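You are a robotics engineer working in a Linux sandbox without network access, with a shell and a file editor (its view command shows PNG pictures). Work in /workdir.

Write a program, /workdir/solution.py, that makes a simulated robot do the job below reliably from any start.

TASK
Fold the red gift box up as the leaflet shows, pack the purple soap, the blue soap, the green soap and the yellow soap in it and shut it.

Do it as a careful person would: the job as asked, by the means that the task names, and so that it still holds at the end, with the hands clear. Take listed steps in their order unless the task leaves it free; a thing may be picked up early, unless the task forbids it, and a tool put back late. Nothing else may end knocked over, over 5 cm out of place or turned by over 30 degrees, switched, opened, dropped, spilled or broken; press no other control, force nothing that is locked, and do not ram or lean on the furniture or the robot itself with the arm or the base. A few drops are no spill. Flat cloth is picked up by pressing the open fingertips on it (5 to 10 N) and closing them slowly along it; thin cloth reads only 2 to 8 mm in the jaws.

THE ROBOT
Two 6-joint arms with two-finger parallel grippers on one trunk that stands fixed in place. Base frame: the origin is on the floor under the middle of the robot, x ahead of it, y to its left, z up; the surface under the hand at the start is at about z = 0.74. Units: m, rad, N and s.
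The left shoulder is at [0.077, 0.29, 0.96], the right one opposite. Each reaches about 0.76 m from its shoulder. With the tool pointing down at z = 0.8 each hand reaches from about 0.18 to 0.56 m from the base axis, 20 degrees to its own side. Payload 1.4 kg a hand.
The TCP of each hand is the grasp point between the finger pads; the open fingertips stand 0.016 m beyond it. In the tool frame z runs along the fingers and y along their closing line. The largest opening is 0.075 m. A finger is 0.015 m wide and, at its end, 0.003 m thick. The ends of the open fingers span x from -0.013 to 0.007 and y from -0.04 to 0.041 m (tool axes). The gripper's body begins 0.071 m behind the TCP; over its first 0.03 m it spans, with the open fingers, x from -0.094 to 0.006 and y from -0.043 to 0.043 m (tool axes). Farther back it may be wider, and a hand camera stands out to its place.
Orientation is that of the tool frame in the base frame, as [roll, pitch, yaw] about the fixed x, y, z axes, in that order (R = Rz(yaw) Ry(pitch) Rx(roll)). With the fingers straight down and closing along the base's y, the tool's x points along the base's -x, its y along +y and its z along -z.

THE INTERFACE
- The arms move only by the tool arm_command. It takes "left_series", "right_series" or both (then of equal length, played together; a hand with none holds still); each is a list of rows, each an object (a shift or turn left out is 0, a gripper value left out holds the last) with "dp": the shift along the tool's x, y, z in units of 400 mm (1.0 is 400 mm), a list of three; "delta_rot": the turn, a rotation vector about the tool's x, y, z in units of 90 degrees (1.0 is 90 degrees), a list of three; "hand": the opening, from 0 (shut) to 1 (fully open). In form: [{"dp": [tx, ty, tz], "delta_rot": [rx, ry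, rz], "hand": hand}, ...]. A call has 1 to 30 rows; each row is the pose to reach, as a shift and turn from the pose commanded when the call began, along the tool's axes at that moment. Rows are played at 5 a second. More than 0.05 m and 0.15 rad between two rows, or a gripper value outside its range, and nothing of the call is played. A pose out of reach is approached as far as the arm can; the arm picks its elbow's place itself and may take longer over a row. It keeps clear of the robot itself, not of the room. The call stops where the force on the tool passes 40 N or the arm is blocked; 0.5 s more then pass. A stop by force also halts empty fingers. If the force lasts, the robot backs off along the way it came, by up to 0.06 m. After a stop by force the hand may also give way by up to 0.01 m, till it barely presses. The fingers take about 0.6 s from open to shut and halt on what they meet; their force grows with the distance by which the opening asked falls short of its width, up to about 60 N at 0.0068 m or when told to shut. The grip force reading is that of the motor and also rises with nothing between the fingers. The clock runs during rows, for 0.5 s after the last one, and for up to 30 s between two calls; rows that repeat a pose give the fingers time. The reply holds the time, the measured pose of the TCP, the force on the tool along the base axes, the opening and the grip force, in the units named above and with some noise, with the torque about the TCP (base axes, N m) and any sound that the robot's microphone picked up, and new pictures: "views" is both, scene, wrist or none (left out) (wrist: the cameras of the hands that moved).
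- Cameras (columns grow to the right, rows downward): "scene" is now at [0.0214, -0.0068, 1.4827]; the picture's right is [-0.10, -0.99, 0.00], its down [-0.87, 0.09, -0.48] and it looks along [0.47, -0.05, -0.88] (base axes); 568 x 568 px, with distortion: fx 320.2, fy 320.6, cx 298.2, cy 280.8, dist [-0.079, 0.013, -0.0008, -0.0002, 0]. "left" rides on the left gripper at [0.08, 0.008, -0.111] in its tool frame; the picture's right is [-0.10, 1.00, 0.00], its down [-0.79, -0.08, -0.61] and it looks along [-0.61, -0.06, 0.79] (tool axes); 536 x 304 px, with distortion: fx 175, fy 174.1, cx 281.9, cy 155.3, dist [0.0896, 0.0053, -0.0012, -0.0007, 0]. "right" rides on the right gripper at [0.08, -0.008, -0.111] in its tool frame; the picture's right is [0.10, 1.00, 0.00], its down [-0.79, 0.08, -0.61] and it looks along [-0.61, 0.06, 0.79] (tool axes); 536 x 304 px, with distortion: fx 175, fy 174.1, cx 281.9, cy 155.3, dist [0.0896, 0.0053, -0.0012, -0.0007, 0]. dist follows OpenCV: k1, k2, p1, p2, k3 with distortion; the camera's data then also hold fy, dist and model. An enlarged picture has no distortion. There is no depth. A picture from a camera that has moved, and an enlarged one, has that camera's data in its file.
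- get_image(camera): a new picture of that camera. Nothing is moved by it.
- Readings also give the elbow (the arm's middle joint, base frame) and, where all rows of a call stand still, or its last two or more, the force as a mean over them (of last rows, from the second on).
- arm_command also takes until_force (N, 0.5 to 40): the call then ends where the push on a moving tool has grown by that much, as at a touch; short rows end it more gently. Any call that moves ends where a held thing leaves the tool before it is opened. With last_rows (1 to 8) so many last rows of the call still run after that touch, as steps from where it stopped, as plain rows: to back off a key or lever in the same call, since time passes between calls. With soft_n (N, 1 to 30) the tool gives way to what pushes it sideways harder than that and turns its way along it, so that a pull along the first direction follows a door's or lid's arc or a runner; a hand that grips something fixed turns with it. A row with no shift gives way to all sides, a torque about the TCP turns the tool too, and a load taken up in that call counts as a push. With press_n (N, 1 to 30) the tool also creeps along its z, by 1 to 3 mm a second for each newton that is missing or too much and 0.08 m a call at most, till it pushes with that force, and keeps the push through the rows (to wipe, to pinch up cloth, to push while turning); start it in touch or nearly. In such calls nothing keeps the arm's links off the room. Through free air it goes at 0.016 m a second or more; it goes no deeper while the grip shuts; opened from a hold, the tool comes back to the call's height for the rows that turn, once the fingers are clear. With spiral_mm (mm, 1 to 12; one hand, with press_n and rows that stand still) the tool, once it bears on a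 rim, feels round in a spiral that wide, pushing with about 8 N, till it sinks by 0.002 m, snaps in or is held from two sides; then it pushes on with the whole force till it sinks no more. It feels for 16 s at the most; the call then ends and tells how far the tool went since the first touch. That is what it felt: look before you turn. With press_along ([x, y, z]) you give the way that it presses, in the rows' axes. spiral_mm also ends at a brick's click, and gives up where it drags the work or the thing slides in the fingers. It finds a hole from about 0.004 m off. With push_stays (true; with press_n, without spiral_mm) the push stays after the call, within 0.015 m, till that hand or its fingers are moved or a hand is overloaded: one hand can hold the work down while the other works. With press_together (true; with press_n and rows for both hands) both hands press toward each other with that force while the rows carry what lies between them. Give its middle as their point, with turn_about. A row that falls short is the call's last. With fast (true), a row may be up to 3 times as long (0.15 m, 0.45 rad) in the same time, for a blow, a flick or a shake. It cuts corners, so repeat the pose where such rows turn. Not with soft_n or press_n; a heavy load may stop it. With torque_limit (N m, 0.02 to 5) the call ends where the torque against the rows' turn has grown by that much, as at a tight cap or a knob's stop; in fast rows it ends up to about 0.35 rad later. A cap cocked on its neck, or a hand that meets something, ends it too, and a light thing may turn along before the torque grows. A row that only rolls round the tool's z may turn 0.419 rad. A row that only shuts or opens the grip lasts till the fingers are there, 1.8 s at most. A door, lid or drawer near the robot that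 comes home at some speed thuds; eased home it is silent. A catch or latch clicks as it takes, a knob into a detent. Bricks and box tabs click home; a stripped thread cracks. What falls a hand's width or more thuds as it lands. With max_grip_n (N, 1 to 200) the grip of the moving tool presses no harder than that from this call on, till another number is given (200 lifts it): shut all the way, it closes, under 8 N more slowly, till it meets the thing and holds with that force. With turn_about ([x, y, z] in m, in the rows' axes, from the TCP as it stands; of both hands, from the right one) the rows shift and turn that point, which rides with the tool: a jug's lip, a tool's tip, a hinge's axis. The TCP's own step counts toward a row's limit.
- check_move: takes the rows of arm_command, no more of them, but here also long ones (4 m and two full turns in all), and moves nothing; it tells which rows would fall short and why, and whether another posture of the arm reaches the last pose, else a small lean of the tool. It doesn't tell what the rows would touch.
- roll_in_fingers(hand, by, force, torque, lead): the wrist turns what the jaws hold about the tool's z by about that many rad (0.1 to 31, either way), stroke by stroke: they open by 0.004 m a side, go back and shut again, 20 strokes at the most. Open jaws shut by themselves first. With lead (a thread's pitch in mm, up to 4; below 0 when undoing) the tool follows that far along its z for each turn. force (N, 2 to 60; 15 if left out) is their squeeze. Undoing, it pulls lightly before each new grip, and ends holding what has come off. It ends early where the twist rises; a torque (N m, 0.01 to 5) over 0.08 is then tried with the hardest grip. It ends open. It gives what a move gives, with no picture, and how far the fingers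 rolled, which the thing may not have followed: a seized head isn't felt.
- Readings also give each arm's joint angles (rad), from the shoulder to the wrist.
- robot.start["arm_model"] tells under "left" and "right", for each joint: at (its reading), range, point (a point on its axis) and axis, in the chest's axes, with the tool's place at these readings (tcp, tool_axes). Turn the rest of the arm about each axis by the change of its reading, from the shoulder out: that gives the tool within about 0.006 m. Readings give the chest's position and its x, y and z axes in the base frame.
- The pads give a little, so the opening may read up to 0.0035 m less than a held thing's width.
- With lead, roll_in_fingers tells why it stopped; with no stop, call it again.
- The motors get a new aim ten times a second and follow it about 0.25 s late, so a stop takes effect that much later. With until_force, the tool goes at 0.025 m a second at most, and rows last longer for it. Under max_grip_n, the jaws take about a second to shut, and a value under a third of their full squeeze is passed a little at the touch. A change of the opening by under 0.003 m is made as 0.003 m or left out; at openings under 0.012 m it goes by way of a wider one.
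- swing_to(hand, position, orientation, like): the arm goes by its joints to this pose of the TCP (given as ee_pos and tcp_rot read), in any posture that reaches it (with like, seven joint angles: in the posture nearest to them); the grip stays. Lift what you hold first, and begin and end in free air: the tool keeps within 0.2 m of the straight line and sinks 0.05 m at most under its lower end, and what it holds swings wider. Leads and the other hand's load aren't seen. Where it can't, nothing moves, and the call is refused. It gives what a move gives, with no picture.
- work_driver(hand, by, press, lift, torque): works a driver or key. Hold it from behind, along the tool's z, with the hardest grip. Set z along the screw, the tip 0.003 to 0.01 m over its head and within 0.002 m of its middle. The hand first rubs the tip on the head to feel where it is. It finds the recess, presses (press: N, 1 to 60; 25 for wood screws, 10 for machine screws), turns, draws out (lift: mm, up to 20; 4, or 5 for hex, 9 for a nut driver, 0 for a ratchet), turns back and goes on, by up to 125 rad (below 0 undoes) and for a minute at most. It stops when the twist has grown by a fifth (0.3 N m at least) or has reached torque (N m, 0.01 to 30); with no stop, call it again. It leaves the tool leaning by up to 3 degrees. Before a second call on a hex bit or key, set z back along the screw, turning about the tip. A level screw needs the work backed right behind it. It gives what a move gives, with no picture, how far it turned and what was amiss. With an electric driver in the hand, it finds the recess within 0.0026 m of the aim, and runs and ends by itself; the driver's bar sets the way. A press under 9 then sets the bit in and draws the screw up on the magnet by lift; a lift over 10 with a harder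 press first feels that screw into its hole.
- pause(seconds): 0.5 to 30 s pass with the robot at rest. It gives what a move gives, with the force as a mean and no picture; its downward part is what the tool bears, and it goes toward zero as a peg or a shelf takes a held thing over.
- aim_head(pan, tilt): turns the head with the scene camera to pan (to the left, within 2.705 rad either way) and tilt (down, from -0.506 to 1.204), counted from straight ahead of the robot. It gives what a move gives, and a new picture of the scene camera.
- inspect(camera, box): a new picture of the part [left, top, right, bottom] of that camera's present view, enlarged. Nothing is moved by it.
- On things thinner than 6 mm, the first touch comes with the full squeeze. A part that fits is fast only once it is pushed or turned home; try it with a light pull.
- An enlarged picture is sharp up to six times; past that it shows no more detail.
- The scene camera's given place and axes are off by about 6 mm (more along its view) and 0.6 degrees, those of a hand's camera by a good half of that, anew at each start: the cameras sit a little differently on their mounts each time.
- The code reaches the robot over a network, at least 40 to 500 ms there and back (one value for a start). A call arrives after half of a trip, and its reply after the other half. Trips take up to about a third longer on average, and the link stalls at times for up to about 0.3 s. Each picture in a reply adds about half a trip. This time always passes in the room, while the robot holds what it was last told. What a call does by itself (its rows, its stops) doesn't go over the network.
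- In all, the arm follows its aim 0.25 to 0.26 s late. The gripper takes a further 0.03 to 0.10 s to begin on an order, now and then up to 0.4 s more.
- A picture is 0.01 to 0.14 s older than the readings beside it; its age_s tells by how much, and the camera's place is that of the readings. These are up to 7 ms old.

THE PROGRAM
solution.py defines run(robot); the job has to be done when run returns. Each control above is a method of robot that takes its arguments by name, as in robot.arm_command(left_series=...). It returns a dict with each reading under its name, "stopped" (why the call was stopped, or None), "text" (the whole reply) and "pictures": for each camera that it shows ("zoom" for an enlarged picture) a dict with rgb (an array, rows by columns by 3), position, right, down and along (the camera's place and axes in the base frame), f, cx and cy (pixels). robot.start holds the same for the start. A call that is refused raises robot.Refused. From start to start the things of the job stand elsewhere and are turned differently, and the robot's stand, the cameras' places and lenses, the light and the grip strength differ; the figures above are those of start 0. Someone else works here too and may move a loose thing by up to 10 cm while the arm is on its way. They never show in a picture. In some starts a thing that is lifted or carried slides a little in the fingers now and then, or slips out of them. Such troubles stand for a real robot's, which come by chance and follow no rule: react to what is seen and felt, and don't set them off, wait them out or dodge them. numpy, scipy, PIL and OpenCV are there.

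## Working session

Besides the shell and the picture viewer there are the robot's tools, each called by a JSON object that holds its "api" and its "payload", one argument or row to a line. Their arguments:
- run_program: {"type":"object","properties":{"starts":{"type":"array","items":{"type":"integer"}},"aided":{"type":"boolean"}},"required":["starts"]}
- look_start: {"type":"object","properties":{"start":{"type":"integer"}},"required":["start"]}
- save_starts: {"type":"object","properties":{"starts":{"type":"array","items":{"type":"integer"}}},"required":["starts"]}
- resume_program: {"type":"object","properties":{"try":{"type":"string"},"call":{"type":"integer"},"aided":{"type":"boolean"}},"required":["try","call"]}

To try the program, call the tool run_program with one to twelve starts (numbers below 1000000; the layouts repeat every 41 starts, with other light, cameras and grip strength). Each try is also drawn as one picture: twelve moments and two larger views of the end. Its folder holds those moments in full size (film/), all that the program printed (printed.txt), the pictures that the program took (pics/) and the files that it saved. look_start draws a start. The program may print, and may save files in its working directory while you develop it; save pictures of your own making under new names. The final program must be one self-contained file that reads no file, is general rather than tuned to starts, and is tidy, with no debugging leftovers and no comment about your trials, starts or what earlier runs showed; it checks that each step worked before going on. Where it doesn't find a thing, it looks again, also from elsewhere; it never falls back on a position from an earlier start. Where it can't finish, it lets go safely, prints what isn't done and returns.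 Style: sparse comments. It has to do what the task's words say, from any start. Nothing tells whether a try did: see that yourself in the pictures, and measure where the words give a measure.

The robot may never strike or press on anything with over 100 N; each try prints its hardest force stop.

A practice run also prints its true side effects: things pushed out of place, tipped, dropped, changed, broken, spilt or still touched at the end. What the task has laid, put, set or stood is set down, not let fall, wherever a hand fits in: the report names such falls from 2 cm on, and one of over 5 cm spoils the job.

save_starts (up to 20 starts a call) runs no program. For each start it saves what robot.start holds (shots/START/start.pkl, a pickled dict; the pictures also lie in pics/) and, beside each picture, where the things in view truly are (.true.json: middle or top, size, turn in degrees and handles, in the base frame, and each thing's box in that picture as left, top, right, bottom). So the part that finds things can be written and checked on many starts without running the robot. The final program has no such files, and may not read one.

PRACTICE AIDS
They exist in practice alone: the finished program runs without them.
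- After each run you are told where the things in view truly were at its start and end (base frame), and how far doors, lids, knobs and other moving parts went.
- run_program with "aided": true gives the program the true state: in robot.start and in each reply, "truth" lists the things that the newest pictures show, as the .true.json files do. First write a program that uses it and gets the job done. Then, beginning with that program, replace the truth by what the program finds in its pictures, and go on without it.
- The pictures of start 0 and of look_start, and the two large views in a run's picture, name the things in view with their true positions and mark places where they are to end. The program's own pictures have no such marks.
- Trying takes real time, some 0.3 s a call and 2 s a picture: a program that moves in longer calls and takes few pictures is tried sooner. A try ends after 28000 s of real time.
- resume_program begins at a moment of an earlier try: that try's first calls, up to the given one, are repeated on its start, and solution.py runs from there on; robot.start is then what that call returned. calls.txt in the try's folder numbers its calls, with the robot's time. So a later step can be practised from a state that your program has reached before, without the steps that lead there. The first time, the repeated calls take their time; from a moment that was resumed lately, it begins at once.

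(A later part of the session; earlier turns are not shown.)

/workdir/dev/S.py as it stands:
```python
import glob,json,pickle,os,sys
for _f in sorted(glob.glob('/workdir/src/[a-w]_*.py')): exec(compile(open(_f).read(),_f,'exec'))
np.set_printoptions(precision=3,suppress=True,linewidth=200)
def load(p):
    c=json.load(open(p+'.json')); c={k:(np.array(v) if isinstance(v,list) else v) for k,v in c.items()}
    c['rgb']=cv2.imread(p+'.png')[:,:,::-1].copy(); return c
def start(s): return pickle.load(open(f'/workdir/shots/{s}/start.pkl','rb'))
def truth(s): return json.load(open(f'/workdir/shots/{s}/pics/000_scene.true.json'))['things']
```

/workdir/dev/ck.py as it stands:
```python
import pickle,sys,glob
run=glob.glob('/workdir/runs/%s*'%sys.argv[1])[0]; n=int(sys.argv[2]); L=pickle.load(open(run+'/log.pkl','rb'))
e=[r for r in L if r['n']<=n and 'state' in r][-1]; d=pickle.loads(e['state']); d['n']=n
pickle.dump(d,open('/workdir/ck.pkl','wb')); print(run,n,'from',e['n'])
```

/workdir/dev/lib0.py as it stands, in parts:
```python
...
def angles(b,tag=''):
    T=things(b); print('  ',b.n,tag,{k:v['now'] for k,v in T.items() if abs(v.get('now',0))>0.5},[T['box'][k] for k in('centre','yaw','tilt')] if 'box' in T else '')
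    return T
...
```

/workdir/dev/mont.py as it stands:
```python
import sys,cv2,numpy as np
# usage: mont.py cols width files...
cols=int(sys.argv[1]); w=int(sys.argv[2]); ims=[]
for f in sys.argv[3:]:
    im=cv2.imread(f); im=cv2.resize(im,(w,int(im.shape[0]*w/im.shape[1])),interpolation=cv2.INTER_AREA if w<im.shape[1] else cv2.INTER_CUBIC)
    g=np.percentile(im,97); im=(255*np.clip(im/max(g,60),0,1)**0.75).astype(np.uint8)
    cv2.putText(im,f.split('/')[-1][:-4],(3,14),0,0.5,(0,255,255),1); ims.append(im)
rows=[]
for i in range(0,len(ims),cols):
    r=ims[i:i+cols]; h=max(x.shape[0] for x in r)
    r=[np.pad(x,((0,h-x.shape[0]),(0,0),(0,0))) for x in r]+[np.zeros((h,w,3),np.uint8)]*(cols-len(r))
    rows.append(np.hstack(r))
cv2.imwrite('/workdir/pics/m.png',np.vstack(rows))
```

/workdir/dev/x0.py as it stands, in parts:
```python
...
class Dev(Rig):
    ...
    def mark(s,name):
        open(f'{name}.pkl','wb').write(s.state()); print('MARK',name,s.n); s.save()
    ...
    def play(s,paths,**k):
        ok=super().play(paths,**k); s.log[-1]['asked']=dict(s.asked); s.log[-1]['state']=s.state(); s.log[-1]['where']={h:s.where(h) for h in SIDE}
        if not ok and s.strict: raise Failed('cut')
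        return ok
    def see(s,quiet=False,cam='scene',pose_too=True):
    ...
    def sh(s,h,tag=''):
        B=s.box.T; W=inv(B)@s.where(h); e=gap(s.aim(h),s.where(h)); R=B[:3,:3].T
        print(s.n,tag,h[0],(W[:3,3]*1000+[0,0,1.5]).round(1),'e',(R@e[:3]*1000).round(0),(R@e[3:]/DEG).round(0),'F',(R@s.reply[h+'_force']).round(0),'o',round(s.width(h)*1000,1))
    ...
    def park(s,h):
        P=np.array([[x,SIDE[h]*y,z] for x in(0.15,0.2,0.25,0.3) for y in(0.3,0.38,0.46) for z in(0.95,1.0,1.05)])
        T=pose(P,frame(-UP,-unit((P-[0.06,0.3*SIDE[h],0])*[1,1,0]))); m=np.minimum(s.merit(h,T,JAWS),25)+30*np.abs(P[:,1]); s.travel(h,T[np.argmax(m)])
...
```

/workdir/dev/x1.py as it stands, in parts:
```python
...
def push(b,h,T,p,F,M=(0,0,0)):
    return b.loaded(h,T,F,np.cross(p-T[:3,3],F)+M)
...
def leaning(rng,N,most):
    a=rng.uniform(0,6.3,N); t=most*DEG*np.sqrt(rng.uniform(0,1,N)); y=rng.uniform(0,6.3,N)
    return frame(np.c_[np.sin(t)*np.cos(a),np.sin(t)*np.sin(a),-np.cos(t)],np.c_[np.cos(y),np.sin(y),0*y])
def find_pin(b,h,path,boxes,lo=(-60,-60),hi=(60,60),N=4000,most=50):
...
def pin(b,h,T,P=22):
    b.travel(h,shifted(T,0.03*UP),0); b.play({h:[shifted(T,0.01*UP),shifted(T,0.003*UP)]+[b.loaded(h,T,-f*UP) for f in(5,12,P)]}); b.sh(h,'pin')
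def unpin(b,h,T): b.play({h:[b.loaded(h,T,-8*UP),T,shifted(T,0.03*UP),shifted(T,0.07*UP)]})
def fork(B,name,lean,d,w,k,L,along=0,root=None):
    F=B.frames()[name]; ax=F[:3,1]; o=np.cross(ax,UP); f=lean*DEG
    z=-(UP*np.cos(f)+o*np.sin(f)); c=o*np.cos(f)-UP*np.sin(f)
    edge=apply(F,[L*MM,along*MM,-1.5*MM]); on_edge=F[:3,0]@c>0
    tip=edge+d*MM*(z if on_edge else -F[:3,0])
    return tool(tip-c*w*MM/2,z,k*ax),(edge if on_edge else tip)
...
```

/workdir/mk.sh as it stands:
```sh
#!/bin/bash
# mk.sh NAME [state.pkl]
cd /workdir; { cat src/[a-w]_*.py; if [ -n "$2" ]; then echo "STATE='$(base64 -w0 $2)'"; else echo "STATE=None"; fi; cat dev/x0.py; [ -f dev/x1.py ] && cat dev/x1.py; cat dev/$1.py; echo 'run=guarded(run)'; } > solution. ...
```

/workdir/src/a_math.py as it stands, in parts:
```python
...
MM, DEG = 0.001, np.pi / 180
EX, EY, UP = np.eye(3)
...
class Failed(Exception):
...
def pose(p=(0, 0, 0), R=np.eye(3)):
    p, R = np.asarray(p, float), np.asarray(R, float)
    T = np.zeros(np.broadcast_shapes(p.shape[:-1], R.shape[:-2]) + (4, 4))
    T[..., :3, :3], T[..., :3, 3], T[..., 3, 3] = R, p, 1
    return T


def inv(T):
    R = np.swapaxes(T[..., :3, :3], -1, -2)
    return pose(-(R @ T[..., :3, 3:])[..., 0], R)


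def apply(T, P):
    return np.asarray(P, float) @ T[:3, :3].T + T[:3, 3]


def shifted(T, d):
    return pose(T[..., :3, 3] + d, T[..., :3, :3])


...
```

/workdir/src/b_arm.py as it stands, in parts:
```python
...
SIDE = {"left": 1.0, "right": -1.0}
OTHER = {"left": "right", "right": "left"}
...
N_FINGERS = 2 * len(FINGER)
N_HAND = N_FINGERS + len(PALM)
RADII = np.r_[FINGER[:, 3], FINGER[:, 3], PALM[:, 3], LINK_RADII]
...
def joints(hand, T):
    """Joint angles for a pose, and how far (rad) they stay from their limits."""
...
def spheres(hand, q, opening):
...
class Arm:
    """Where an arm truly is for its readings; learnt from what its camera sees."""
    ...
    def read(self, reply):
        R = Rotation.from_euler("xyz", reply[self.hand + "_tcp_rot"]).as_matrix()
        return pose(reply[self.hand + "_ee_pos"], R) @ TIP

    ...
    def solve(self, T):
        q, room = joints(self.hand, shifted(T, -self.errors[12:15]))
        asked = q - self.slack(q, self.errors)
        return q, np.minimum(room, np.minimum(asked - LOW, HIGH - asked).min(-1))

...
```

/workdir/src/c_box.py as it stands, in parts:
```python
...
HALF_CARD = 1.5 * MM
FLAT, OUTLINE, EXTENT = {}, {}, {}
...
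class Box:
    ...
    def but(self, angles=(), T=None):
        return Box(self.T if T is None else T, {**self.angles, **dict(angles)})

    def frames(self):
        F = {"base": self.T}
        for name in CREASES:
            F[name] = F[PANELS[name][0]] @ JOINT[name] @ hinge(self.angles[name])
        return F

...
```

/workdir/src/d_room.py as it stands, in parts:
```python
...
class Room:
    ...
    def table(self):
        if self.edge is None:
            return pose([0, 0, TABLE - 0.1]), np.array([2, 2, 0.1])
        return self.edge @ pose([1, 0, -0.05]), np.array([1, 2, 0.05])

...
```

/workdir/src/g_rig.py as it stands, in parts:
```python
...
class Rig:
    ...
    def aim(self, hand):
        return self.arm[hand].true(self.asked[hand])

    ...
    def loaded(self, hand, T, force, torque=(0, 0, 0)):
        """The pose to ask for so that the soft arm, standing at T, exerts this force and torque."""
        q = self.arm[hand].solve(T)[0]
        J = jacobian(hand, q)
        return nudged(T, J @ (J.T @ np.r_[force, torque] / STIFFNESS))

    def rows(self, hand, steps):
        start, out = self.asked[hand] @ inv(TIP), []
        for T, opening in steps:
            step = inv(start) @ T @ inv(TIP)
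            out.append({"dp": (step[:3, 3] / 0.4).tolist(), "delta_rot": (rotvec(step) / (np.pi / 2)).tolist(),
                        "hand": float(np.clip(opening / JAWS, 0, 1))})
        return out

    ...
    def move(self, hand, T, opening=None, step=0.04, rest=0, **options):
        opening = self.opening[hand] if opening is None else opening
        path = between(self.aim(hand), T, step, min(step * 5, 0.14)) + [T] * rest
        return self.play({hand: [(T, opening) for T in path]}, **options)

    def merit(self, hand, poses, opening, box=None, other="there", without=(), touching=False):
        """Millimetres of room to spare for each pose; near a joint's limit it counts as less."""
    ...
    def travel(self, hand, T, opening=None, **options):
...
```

View /workdir/start0/pics/000_scene.png

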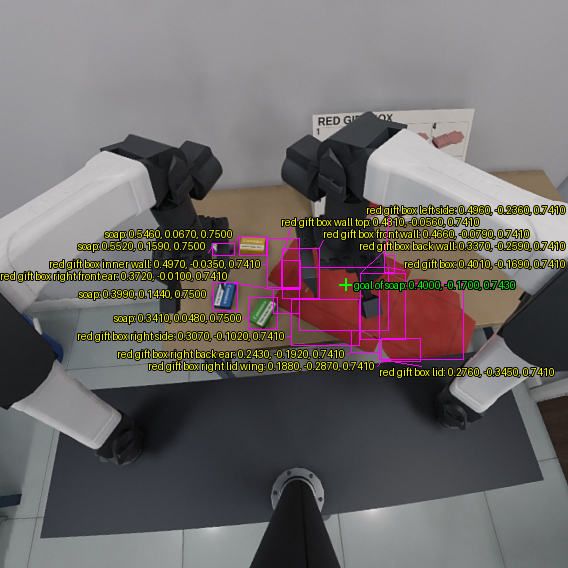

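View /workdir/runs/029_start26/film.png

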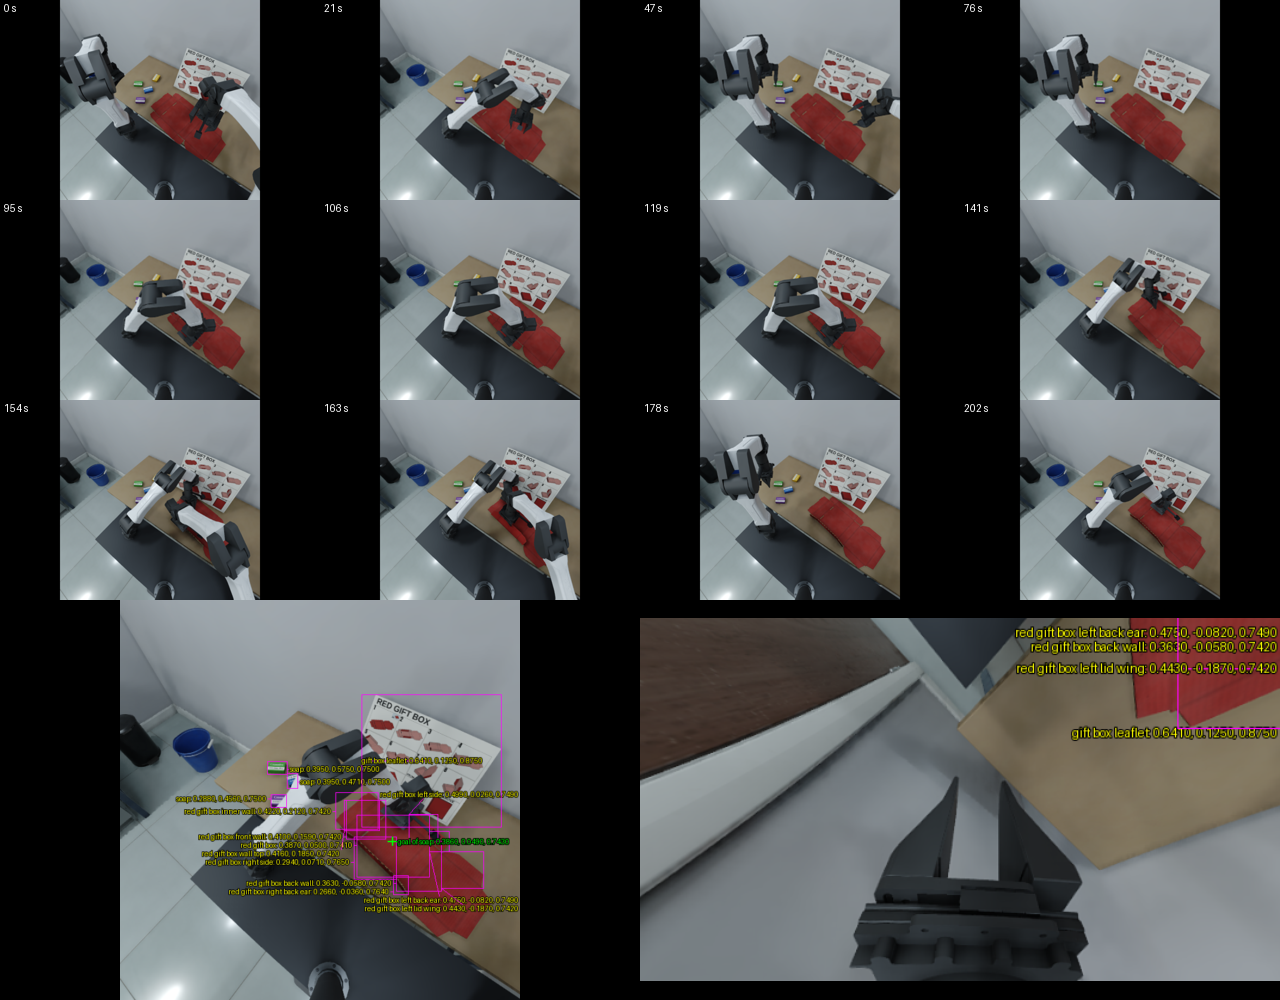

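```bash
cd /workdir; python dev/lay.py all; cat runs/029_start26/printed.txt | tail -60
```

```text
37 pin l [-0.6  1.5  0.9] e [ 2. -0.  2.] [-0. -0.  0.] F [-2.  1.  8.] o 0.0
    40 {} [[0.385, 0.053, 0.741], 167.0, 0]
side+ [(np.float64(-1.1), 'left', 1), (np.float64(17.0), 'left', -1), (np.float64(-5.1), 'right', 1), (np.float64(-60.4), 'right', -1)]
44 shut 60 15 l [113.3   0.4  -1.4] e [-13.  -7.   9.] [-3.  4.  0.] F [ 1.  2. 22.] o 55.8
45 turned 0 l [105.8   2.3   6.7] e [  9. -14.  14.] [-4. -2.  1.] F [-0. -0. 20.] o 46.4
46 back l [108.8   0.7   0.5] e [-6. -9.  9.] [-3.  2.  0.] F [ 0.  0. 25.] o 46.6
47 up l [118.8  -0.5  33.8] e [ 2. -0.  0.] [-0. -0. -0.] F [-3.  2. -1.] o 74.6
    48 {'side+': 3.3} [[0.385, 0.053, 0.741], 167.0, 0]
51 shut 55 15 l [115.3   0.8  -1.4] e [-13.  -7.   9.] [-3.  4. -0.] F [ 2.  2. 23.] o 51.7
52 turned 13 l [108.9   2.4  10.7] e [ 37. -18.  32.] [-6. -9.  3.] F [ 2. -0. 25.] o 43.5
53 back l [112.8   2.    7.1] e [ 24. -15.  18.] [-4. -6.  1.] F [-1.  2. 22.] o 43.5
54 up l [122.3  -0.1  33.7] e [0. 0. 0.] [-0. -0. -0.] F [-1.  2. -1.] o 74.6
    55 {'side+': 12.3} [[0.387, 0.053, 0.741], 167.0, 0]
58 shut 54 15 l [114.8   0.6  -1.4] e [-13.  -7.   9.] [-3.  4. -0.] F [ 2.  1. 22.] o 50.8
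59 turned 15 l [108.3   1.9  10.2] e [ 37. -19.  32.] [-6. -9.  3.] F [-4.  1. 26.] o 43.9
60 back l [112.2   1.8   6.7] e [ 23. -16.  17.] [-4. -5.  1.] F [-1.  1. 25.] o 43.7
61 up l [123.    0.6  34.7] e [1. 1. 1.] [ 0. -1. -0.] F [-2.  2. -1.] o 74.6
    62 {'side+': 21.2} [[0.388, 0.053, 0.741], 167.0, 0]
MARK preside+ 62
19.0 right 1 20 0 0 5.275649770548105
  ! 65 the left forearm leant on something, up to 7 N
65 pin l [-42.3 -56.1  -2.3] e [ 4. 23. 35.] [ 9. -3.  2.] F [-2. -4. 25.] o 0.0
67 in r [112.2   0.6  17.5] e [1. 1. 1.] [-0. -0. -0.] F [1. 0. 1.] o 60.0
68 40 M 0.16 r [97.3  0.7 29.9] e [16.  2. -6.] [-0. -4. -0.] F [ 5. -1. -1.] o 51.3
    69 {'side+': 39.8} [[0.388, 0.053, 0.741], 167.0, 0]
70 68 M 0.19 r [84.5  1.  40.8] e [11.  3. -5.] [ 0. -3. -0.] F [ 3. -5. -4.] o 36.4
    71 {'side+': 70.2} [[0.388, 0.053, 0.741], 167.0, 0]
72 96 M 0.23 r [69.2  1.3 40.1] e [16.  5. -5.] [ 1. -4. -0.] F [ 5.  2. -1.] o 30.8
    73 {'side+': 99.3} [[0.388, 0.052, 0.741], 167.0, 0]
74 124 M 0.39 r [56.2  1.8 33.3] e [15.  6. -0.] [ 1. -4. -0.] F [7. 5. 0.] o 30.8
    75 {'side+': 122.3} [[0.388, 0.052, 0.741], 167.0, 0]
76 151 M 0.46 r [49.6  2.7 24.2] e [13.  6.  8.] [ 1. -3. -1.] F [ 4.  3. 12.] o 30.6
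    77 {'side+': 138.2, 'back ear+': -7.2, 'front ear+': -7.2} [[0.388, 0.052, 0.741], 167.0, 0]
78 170 M 0.69 r [48.3  3.2 18.5] e [ 9.  5. 16.] [ 1. -2. -0.] F [ 1.  0. 21.] o 30.4
    79 {'side+': 145.1, 'back ear+': -22.8, 'front ear+': -22.8} [[0.388, 0.052, 0.741], 167.0, 0]
    82 {'side+': 80.9, 'back ear+': -9.6, 'front ear+': -9.6} [[0.388, 0.052, 0.741], 167.0, 0]
    86 {'front ear+': -9.6, 'side+': 80.9} [[0.386, 0.051, 0.742], 168.0, 0]
MARK side+ 86
side- [(np.float64(5.1), 'left', 1), (np.float64(9.7), 'left', -1), (np.float64(-30.5), 'right', 1), (np.float64(-35.8), 'right', -1)]
89 shut 60 14 l [-107.6   -3.2   -5.7] e [-4. 16. 21.] [ 5.  0. -0.] F [-1. -1. 24.] o 61.9
90 turned 12 l [-99.6  -4.4   2.3] e [-27.  20.  24.] [6. 5. 1.] F [-0. -1. 26.] o 60.2
91 back l [-106.2   -3.7   -3.2] e [-6. 16. 20.] [5. 1. 0.] F [ 2.  0. 25.] o 61.5
92 up l [-115.8    0.3   35.6] e [1. 0. 2.] [0. 1. 0.] F [ 4.  0. -0.] o 75.0
    93 {'side-': 6.7, 'side+': 80.8} [[0.387, 0.051, 0.741], 168.0, 0]
96 shut 55 15 l [-109.2   -3.8   -5.8] e [-4. 15. 21.] [5. 1. 0.] F [-2.  0. 24.] o 58.8
  ! 97 stopped in row 6 (left hand): the force on the tool passed its limit at 43 N (the readings are from after the stop); the commanded pose is now the measured one
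FAILED cut
```

View /workdir/pics/m.png

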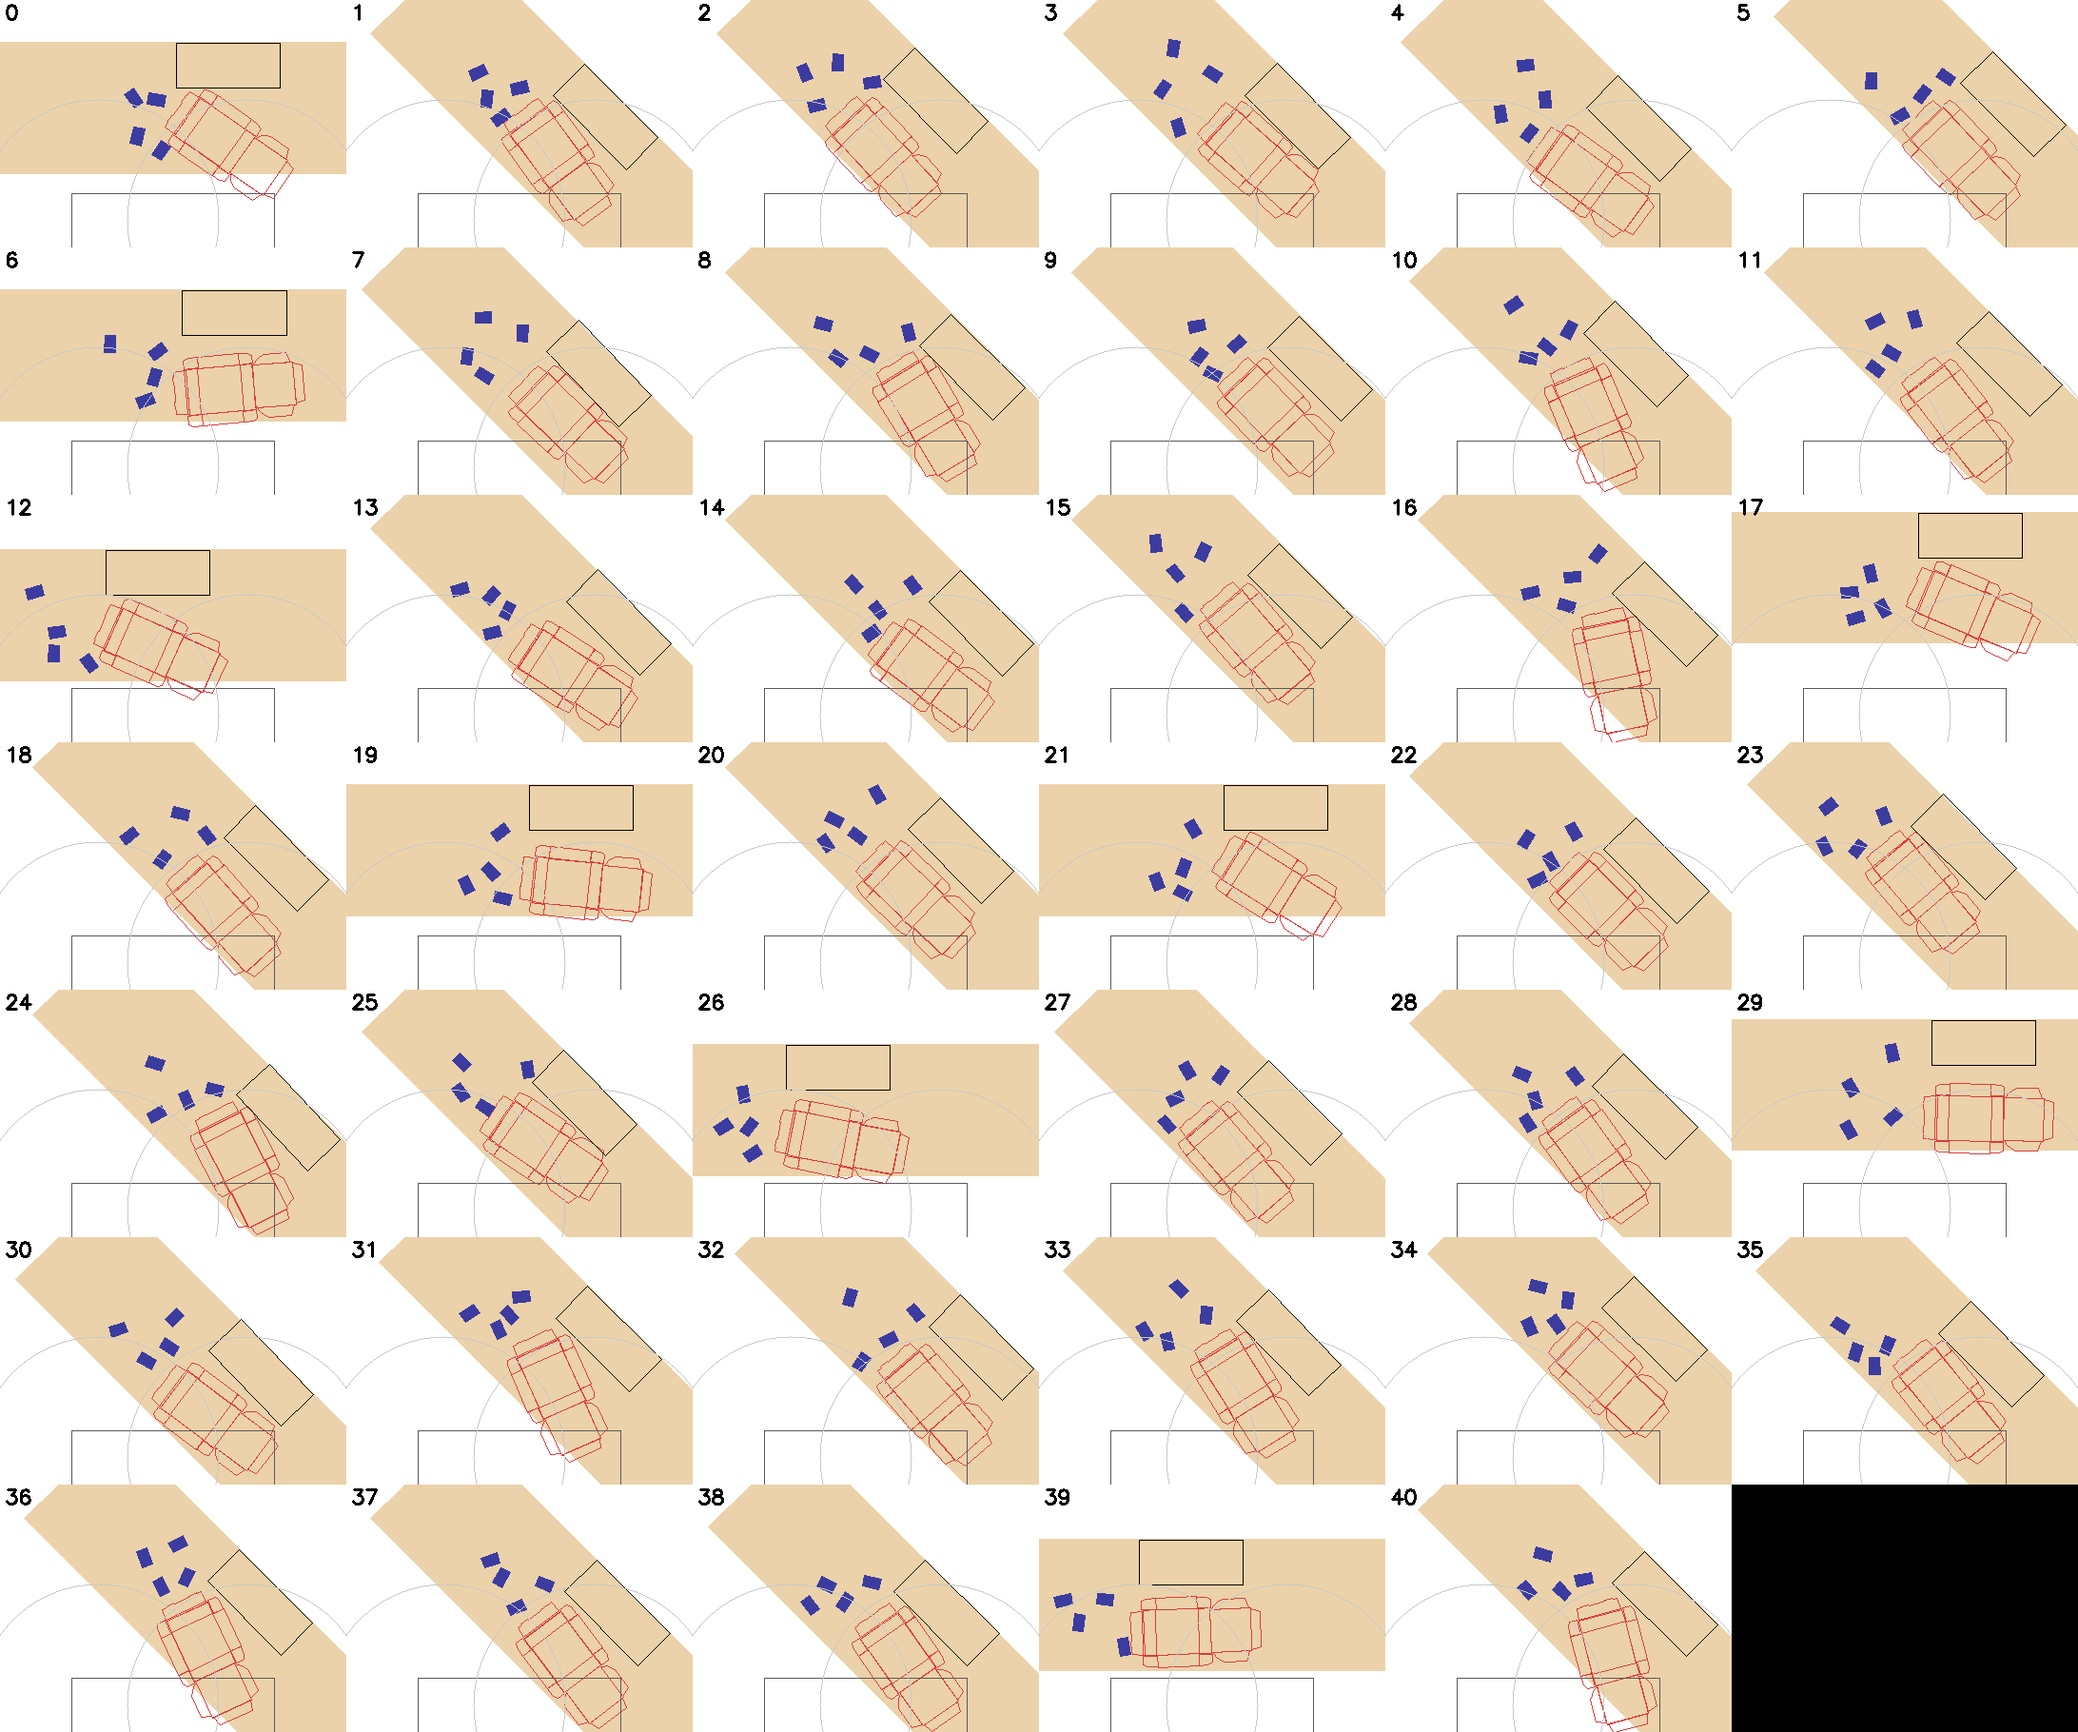

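```bash
cd /workdir
cat > dev/x2.py <<'E'
_D=np.arange(0,67,1.5); _TH=np.interp(_D,[0,15,30,48,66],[3,6,12,20,27]); _XN=-7-np.interp(_D,[0,15,30,66],[0,14,29,62]); _XP=7+np.interp(_D,[0,66],[0,2])
FP=MM*np.concatenate([np.c_[x,y,-_D] for x,y in((_XP,0*_D),(_XP,_TH),(_XN,0*_D),(_XN,_TH*0.8))])
def fingers(w,which=0):
    P=FP+[0,w/2,0]; return np.r_[P,P*[1,-1,1]] if which==0 else P*[1,which,1]
def touch(F,name,T,w,which=0):
    P=apply(inv(F)@T,fingers(w,which)); mid,half=EXTENT[name]; ok=(np.abs(P[:,:2]-mid[:2,3])<half[:2]).all(1)
    i=np.flatnonzero(ok)[np.argmax(P[ok,2])]; d=P[i,2]+HALF_CARD
    return shifted(T,-d*F[:3,2]),apply(F,P[i]-d*UP)
def score(b,h,S,without,every=3):
    S=S[::every]+S[-1:]
    m=99
    for T,w,X,p,f in S:
        m=min(m,b.merit(h,T[None],w,box=X,other=None,touching=True,without=without)[0],b.arm[h].solve(push(b,h,T,p,f))[1]*80 if b.arm[h].solve(T)[1]>0 else -9)
        if m<0: break
    return m
def choose(b,cands,without,lo=(-65,-60),hi=(65,60),show=3):
    best=sorted(((min(score(b,h,S,without),15)+bonus,h,tag,S) for bonus,h,tag,S in cands),key=lambda x:-x[0]); out=[]
    for m,h,tag,S in best[:25]:
        Tp,mp=find_pin(b,OTHER[h],[(s[0],s[1]) for s in S],[s[2] for s in S[::4]],lo,hi,N=2500); out.append((min(m,mp),m,mp,h,tag,S,Tp))
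        if min(m,mp)>10: break
    out.sort(key=lambda x:-x[0]); print([(round(o[1],1),round(o[2],1),o[3],o[4]) for o in out[:show]])
    if out[0][0]<0: raise Failed('no plan')
    return out[0][3],out[0][5],out[0][6]
def drive(b,h,S,Tp,P=20,chunk=3,watch=True,**k):
    o=OTHER[h]; rows=[((push(b,h,T,p,f),w),b.loaded(o,Tp,-P*UP-f*[0.7,0.7,0])) for T,w,X,p,f in S]
    for i in range(0,len(rows),chunk):
        b.play({h:[r[0] for r in rows[i:i+chunk]],o:[r[1] for r in rows[i:i+chunk]]},**k); j=min(i+chunk,len(rows))-1
        if watch: b.sh(h,j); b.see(pose_too=False)
def flap_steps(B,name,goal,l0,l1,k,along,L,M=0.25):
    a0=B.angles[name]; A=np.linspace(a0,goal,16); d=min(12,L*np.sin(a0*DEG)-1); S=[]
    for a in A:
        X=B.but({name:a}); w=np.interp(a,[a0,80],[60,30]); T,p=fork(X,name,np.interp(a,[60,goal],[l0,l1]),np.interp(a,[a0,a0+30],[d,12]),w,k,L,along)
        F=X.frames()[name]; r=np.linalg.norm(np.cross(p-F[:3,3],F[:3,1])); f=M/r*min(1,(a-a0)/20)*F[:3,2]-np.interp(a,[30,70],[8,1])*F[:3,0]
        S.append((T,w*MM,X,p,f))
    return S
def sweep(b,name,goal,L=48.2,lo=(-65,-60),hi=(65,60),watch=True):
    B=b.box
    C=[(l0/5,h,(k,l0,l1,al),flap_steps(B,name,goal,l0,l1,k,al,L)) for h in SIDE for k in(1,-1) for l0,l1 in((20,0),(10,0),(10,-15),(3,-15)) for al in(-30,0,30)]
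    h,S,Tp=choose(b,C,[name],lo,hi); o=OTHER[h]; b.park(h); pin(b,o,Tp,20); T0=S[0][0]; out=np.cross(B.frames()[name][:3,1],UP)
    b.travel(h,shifted(T0,0.035*UP+0.008*out),S[0][1]); b.move(h,shifted(T0,0.006*out),step=0.01,rest=1); b.sh(h,'in')
    drive(b,h,S,Tp,chunk=4,watch=watch)
    back=[(s[0],s[1]) for s in S[::-1] if s[2].angles[name]>0.58*(goal-12)-5][::2]
    b.play({h:back,o:[b.loaded(o,Tp,-20*UP)]*len(back)}); b.move(h,shifted(b.aim(h),0.04*UP)); b.see(pose_too=False)
    b.park(h); unpin(b,o,Tp); b.park(o); b.see()
def ear(b,name,goal=150,M=0.06,r=34,watch=True):
    B=b.box; a0=B.angles[name]; side='side'+name[-1]; s0=B.angles[side]; C=[]; states=[]
    up=np.sign(B.frames()[name][:3,1]@UP)
    for a in np.linspace(a0,goal,13):
        m=M*min(1,(a-a0)/20); X=B.but({name:a,side:s0+min(m/(r*MM)*0.044*np.cos(a*DEG)/0.3/DEG,10)}); states.append((X,X.frames()[name],m))
    for R in leaning(b.rng,60,30):
        S=[]
        for X,F,m in states:
            T,p=touch(F,name,pose(apply(F,[r*MM,up*6*MM,0]),R),0); S.append((T,0,X,p,m/(r*MM)*F[:3,2]))
        C+=[(10*(-R[2,2]-1),h,np.round(R[:,2],1).tolist(),S) for h in SIDE]
    h,S,Tp=choose(b,C,[name]); o=OTHER[h]; b.park(h); pin(b,o,Tp,12); T0=shifted(S[0][0],-0.008*states[0][1][:3,2])
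    b.travel(h,shifted(T0,0.04*UP),0); b.move(h,T0,step=0.015,rest=1); b.sh(h,'in')
    drive(b,h,S,Tp,P=12,chunk=13 if not watch else 3)
    back=[s[0] for s in S[::-1] if s[2].angles[name]>60][::2]; b.play({h:back}); b.move(h,shifted(b.aim(h),0.04*UP)); b.park(h); unpin(b,o,Tp); b.park(o); b.see()
E
sed -i 's#\[ -f dev/x1.py \] && cat dev/x1.py;#cat dev/x1.py dev/x2.py;#' mk.sh
python dev/ck.py 029 93
cat > dev/p7.py <<'E'
def run(robot):
    b=Dev(robot); b.box.angles['back ear+']=-9.6
    b.park('left'); sweep(b,'side-',136); b.mark('side-')
    if b.box.angles['side-']<50: return
    ear(b,'front ear+'); b.mark('ear1'); ear(b,'front ear-',watch=False); b.mark('ear2')
E
./mk.sh p7 ck.pkl
```

```text
/workdir/runs/029_start26 93 from 93
```

{"api": "resume_program", "payload": {
  "try": "029_start26",
  "call": 93,
  "aided": true
}}

```text
start 26: the program ran to its end; ended at 288 s after 48 calls; force stops 0; side effects: gift box is still touched; gift box left front ear is still touched; picture: runs/030_start26/film.png
truly, at the start (base frame, m): red gift box middle [0.345, 0.168, 0.741], turned 169.0 degrees; soap middle [0.288, 0.456, 0.75], turned -57.0 degrees; red gift box inside top [0.345, 0.166, 0.743], turned 169.0 degrees; soap middle [0.395, 0.471, 0.75], turned 144.0 degrees; soap middle [0.395, 0.575, 0.75], turned -58.0 degrees; soap middle [0.527, 0.494, 0.75], turned -169.0 degrees; red gift box back wall middle [0.325, 0.059, 0.741], turned to -0.0 degrees (shut 90.0, open 0.0); red gift box lid middle [0.305, -0.045, 0.741], turned to 0.0 degrees (shut 90.0, open 0.0); red gift box right back ear middle [0.211, 0.081, 0.741], turned to 0.0 degrees (shut 90.0, open 0.0); red gift box right lid wing middle [0.201, -0.028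, 0.741], turned to 0.0 degrees (shut 90.0, open 0.0); red gift box left lid wing middle [0.408, -0.068, 0.741], turned to 0.0 degrees (shut 90.0, open 0.0); red gift box lid flap middle [0.286, -0.144, 0.741], turned to 0.0 degrees (shut 90.0, open 0.0); red gift box right side middle [0.231, 0.189, 0.741], turned to 0.0 degrees (shut 90.0, open 0.0); red gift box left back ear middle [0.438, 0.038, 0.741], turned to 0.0 degrees (shut 90.0, open 0.0); red gift box left side middle [0.459, 0.146, 0.741], turned to 0.0 degrees (shut 90.0, open 0.0); red gift box front wall middle [0.366, 0.276, 0.741], turned to -0.0 degrees (shut 90.0, open 0.0)
truly, at the end (base frame, m): red gift box middle [0.387, 0.055, 0.741], turned 169.0 degrees; soap middle [0.288, 0.456, 0.75], turned -57.0 degrees; soap middle [0.395, 0.471, 0.75], turned 144.0 degrees; soap middle [0.395, 0.575, 0.75], turned -58.0 degrees; soap middle [0.527, 0.494, 0.75], turned -169.0 degrees; red gift box left front ear middle [0.489, 0.149, 0.765], turned to 15.7 degrees (shut 90.0, open 0.0); red gift box right side middle [0.287, 0.074, 0.763], turned to 65.1 degrees (shut 90.0, open 0.0); red gift box right back ear middle [0.262, -0.033, 0.761], turned to -9.6 degrees (shut 90.0, open 0.0); red gift box back wall middle [0.366, -0.054, 0.741], turned to 0.1 degrees (shut 90.0, open 0.0); red gift box front wall middle [0.407, 0.164, 0.742], turned to 0.2 degrees (shut 90.0, open 0.0); red gift box wall top middle [0.412, 0.191, 0.742], turned to 1.1 degrees (shut 90.0, open 0.0); red gift box inner wall middle [0.417, 0.217, 0.742], turned to 0.1 degrees (shut 90.0, open 0.0); red gift box left side middle [0.476, 0.038, 0.766], turned to 91.9 degrees (shut 90.0, open 0.0); red gift box right front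 ear middle [0.329, 0.155, 0.775], turned to 82.1 degrees (shut 90.0, open 0.0); gift box leaflet middle [0.641, 0.125, 0.875], turned -91.0 degrees; red gift box left back ear middle [0.456, -0.07, 0.765], turned to -0.8 degrees (shut 90.0, open 0.0)
truly, parts that move: red gift box back wall turns from 90 (shut) to 0 (open) degrees: -0 at the start, -0 to 0.4 on the way, 0.1 at the end; red gift box lid turns from 90 (shut) to 0 (open) degrees: 0 at the start, -0.4 to 0 on the way, -0.1 at the end; red gift box right back ear turns from 90 (shut) to 0 (open) degrees: 0 at the start, -22.8 to 0.2 on the way, -9.6 at the end; red gift box right lid wing turns from 90 (shut) to 0 (open) degrees: 0 at the start, 0 to 0 on the way, 0 at the end; red gift box left lid wing turns from 90 (shut) to 0 (open) degrees: 0 at the start, 0 to 0 on the way, 0 at the end; red gift box lid flap turns from 90 (shut) to 0 (open) degrees: 0 at the start, 0 to 0 on the way, 0 at the end; red gift box right side turns from 90 (shut) to 0 (open) degrees: 0 at the start, 0 to 145.1 on the way, 65.1 at the end; red gift box left back ear turns from 90 (shut) to 0 (open) degrees: 0 at the start, -4 to 0.1 on the way, -0.8 at the end
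ide+': 80.7} [[0.385, 0.054, 0.741], 169.0, 0]
104 11 l [-64.4  -2.3  30.8] e [-33.   3.   6.] [1. 7. 2.] F [-7. -0.  4.] o 30.3
    105 {'side-': 111.2, 'back ear+': -9.6, 'side+': 80.7} [[0.385, 0.054, 0.741], 169.0, 0]
106 15 l [-47.3  -2.9  18.4] e [-29.   5.  10.] [1. 6. 1.] F [-5. -2.  9.] o 30.3
    107 {'side-': 136.7, 'back ear+': -9.6, 'side+': 80.7, 'back ear-': -4.0, 'front ear-': -4.0} [[0.386, 0.054, 0.741], 169.0, 0]
    110 {'back ear+': -9.6, 'side-': 72.6, 'side+': 80.7, 'back ear-': -0.8, 'front ear-': -0.8} [[0.386, 0.054, 0.741], 169.0, 0]
    114 {'front ear+': -9.6, 'side+': 80.7} [[0.387, 0.055, 0.741], 169.0, 0]
MARK side- 114
[(np.float64(15.0), np.float64(21.9), 'left', [-0.0, -0.0, -1.0])]
117 pin r [ 1.5 56.   0.1] e [-1. -5.  7.] [-2. -0.  0.] F [ 1.  1. 11.] o 0.0
119 in l [ 141.3 -108.7   24.1] e [ 1.  2. -0.] [-0.  0. -0.] F [ 0. -0.  1.] o 0.0
120 2 l [  91.6 -116.9   31.6] e [ 5.  2. -0.] [ 0. -1. -0.] F [5. 0. 2.] o 0.0
    121 {'front ear+': 18.2, 'side+': 91.5, 'back ear+': -9.6, 'side-': 72.5, 'back ear-': -0.8} [[0.387, 0.055, 0.741], 169.0, 0]
122 5 l [  77.6 -111.1   34.2] e [15. -6.  1.] [-1. -3. -1.] F [ 4. -3.  2.] o 0.0
    123 {'front ear+': 31.9, 'front': -1.6, 'rim': 1.1, 'side+': 95.8, 'back ear+': -9.6, 'side-': 72.5, 'back ear-': -0.8} [[0.387, 0.055, 0.742], 169.0, 0]
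124 8 l [ 67.4 -91.2  38.3] e [ 4. -6. -1.] [-2. -1. -0.] F [ 4. -2. -1.] o 0.0
    125 {'front ear+': 89.3, 'rim': 1.1, 'side+': 89.4, 'back ear+': -9.6, 'side-': 72.5, 'back ear-': -0.8} [[0.387, 0.055, 0.741], 169.0, 0]
126 11 l [ 79.2 -64.8  39.8] e [-1. -3. -1.] [-1.  1. -0.] F [-2. -1. -0.] o 0.0
    127 {'front ear+': 138.8, 'side+': 67.2, 'side-': 72.5, 'back ear+': -9.6, 'back ear-': -0.8, 'rim': 1.1} [[0.387, 0.055, 0.741], 169.0, 0]
128 12 l [ 86.3 -59.4  38.3] e [-1. -3. -1.] [-1.  1. -0.] F [-3. -0. -0.] o 0.0
    129 {'front ear+': 152.8, 'side+': 64.9, 'side-': 72.5, 'back ear+': -9.6, 'back ear-': -0.8, 'rim': 1.1} [[0.387, 0.055, 0.741], 169.0, 0]
    135 {'front ear+': 82.1, 'rim': 1.1, 'side+': 65.1} [[0.387, 0.055, 0.742], 169.0, 0]
MARK ear1 135
[(np.float64(14.9), np.float64(22.1), 'left', [0.0, -0.1, -1.0])]
138 pin r [52.5 48.6  1.4] e [-0.  1.  6.] [-0. -0.  0.] F [ 0.  1. 12.] o 0.0
140 in l [-124.3 -116.7   23.2] e [0. 0. 0.] [-0. -0. -0.] F [ 0. -1.  1.] o 0.0
  ! 141 left hand out of reach, approached as far as the arm can: row 4 (row 4: the arm would meet the other arm; short by 0.005 m and 0.0 rad)
FAILED cut
```

```bash
cd /workdir; head -22 runs/030_start26/printed.txt; cat > dev/t12.py <<'E'
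exec(open('/workdir/dev/S.py').read())
L=pickle.load(open(glob.glob('runs/%s*/log.pkl'%sys.argv[1])[0],'rb')); r=[x for x in L if x['n']==int(sys.argv[2])][0]
S={h:spheres(h,np.array(r[h+'_joint angles'])[[0,1,3,4,5,6]] if 0 else joints(h,Arm.read(type('a',(),{'hand':h}),r))[0],r[h+'_opening']) for h in SIDE}
D=np.linalg.norm(S['left'][:,None]-S['right'][None],axis=2)-RADII[:,None]-RADII
for k in np.argsort(D.ravel())[:8]:
    i,j=np.unravel_index(k,D.shape); print(i,j,round(D[i,j]*1000,1))
print(N_FINGERS,N_HAND,r['left_ee_pos'],r['right_ee_pos'])
E
python dev/t12.py 030 141; ls runs/030_start26/film runs/030_start26/pics; python dev/mont.py 2 700 runs/030_start26/film/*end*.png 2>/dev/null
```

```text
[(np.float64(10.3), np.float64(13.5), 'left', (-1, 3, -15, 0))]
97 pin r [60.4 65.8 -4.4] e [-21. -30.  21.] [-6.  5.  0.] F [ 5.  4. 33.] o 0.0
99 in l [-113.5   -0.1    5.4] e [ 2. -0.  3.] [-0.  0.  0.] F [-0.  1.  2.] o 60.0
100 3 l [-109.2    1.    10.8] e [-49.   5.  -3.] [ 1. 11.  2.] F [-11.   0.  -0.] o 50.2
    101 {'side-': 18.0, 'back ear+': -9.6, 'side+': 80.7} [[0.387, 0.052, 0.741], 168.0, 0]
102 7 l [-101.3   -2.4   32.6] e [-35.  -0.   1.] [-0.  8.  2.] F [-10.  -1.  -1.] o 36.2
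    103 {'side-': 49.6, 'back ear+': -9.6, 'side+': 80.7} [[0.385, 0.054, 0.741], 169.0, 0]
104 11 l [-64.4  -2.3  30.8] e [-33.   3.   6.] [1. 7. 2.] F [-7. -0.  4.] o 30.3
    105 {'side-': 111.2, 'back ear+': -9.6, 'side+': 80.7} [[0.385, 0.054, 0.741], 169.0, 0]
106 15 l [-47.3  -2.9  18.4] e [-29.   5.  10.] [1. 6. 1.] F [-5. -2.  9.] o 30.3
    107 {'side-': 136.7, 'back ear+': -9.6, 'side+': 80.7, 'back ear-': -4.0, 'front ear-': -4.0} [[0.386, 0.054, 0.741], 169.0, 0]
    110 {'back ear+': -9.6, 'side-': 72.6, 'side+': 80.7, 'back ear-': -0.8, 'front ear-': -0.8} [[0.386, 0.054, 0.741], 169.0, 0]
    114 {'front ear+': -9.6, 'side+': 80.7} [[0.387, 0.055, 0.741], 169.0, 0]
MARK side- 114
[(np.float64(15.0), np.float64(21.9), 'left', [-0.0, -0.0, -1.0])]
117 pin r [ 1.5 56.   0.1] e [-1. -5.  7.] [-2. -0.  0.] F [ 1.  1. 11.] o 0.0
119 in l [ 141.3 -108.7   24.1] e [ 1.  2. -0.] [-0.  0. -0.] F [ 0. -0.  1.] o 0.0
120 2 l [  91.6 -116.9   31.6] e [ 5.  2. -0.] [ 0. -1. -0.] F [5. 0. 2.] o 0.0
    121 {'front ear+': 18.2, 'side+': 91.5, 'back ear+': -9.6, 'side-': 72.5, 'back ear-': -0.8} [[0.387, 0.055, 0.741], 169.0, 0]
122 5 l [  77.6 -111.1   34.2] e [15. -6.  1.] [-1. -3. -1.] F [ 4. -3.  2.] o 0.0
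    123 {'front ear+': 31.9, 'front': -1.6, 'rim': 1.1, 'side+': 95.8, 'back ear+': -9.6, 'side-': 72.5, 'back ear-': -0.8} [[0.387, 0.055, 0.742], 169.0, 0]
124 8 l [ 67.4 -91.2  38.3] e [ 4. -6. -1.] [-2. -1. -0.] F [ 4. -2. -1.] o 0.0
40 38 78.2
40 39 80.5
40 37 82.3
40 43 83.5
40 44 85.6
40 36 92.4
40 45 94.2
40 14 100.3
30 43 [0.4956, 0.1539, 0.7945] [0.3253, 0.0147, 0.76]
runs/030_start26/film:
00_69s.png
01_90s.png
02_107s.png
03_130s.png
04_158s.png
05_187s.png
06_204s.png
07_219s.png
08_237s.png
09_254s.png
10_260s.png
11_288s.png

runs/030_start26/pics:
120_scene.json
120_scene.png
129_scene.json
129_scene.png
131_scene.json
131_scene.png
133_scene.json
133_scene.png
135_scene.json
135_scene.png
138_scene.json
138_scene.png
142_scene.json
142_scene.png
150_scene.json
150_scene.png
152_scene.json
152_scene.png
154_scene.json
154_scene.png
156_scene.json
156_scene.png
158_scene.json
158_scene.png
164_scene.json
164_scene.png
```

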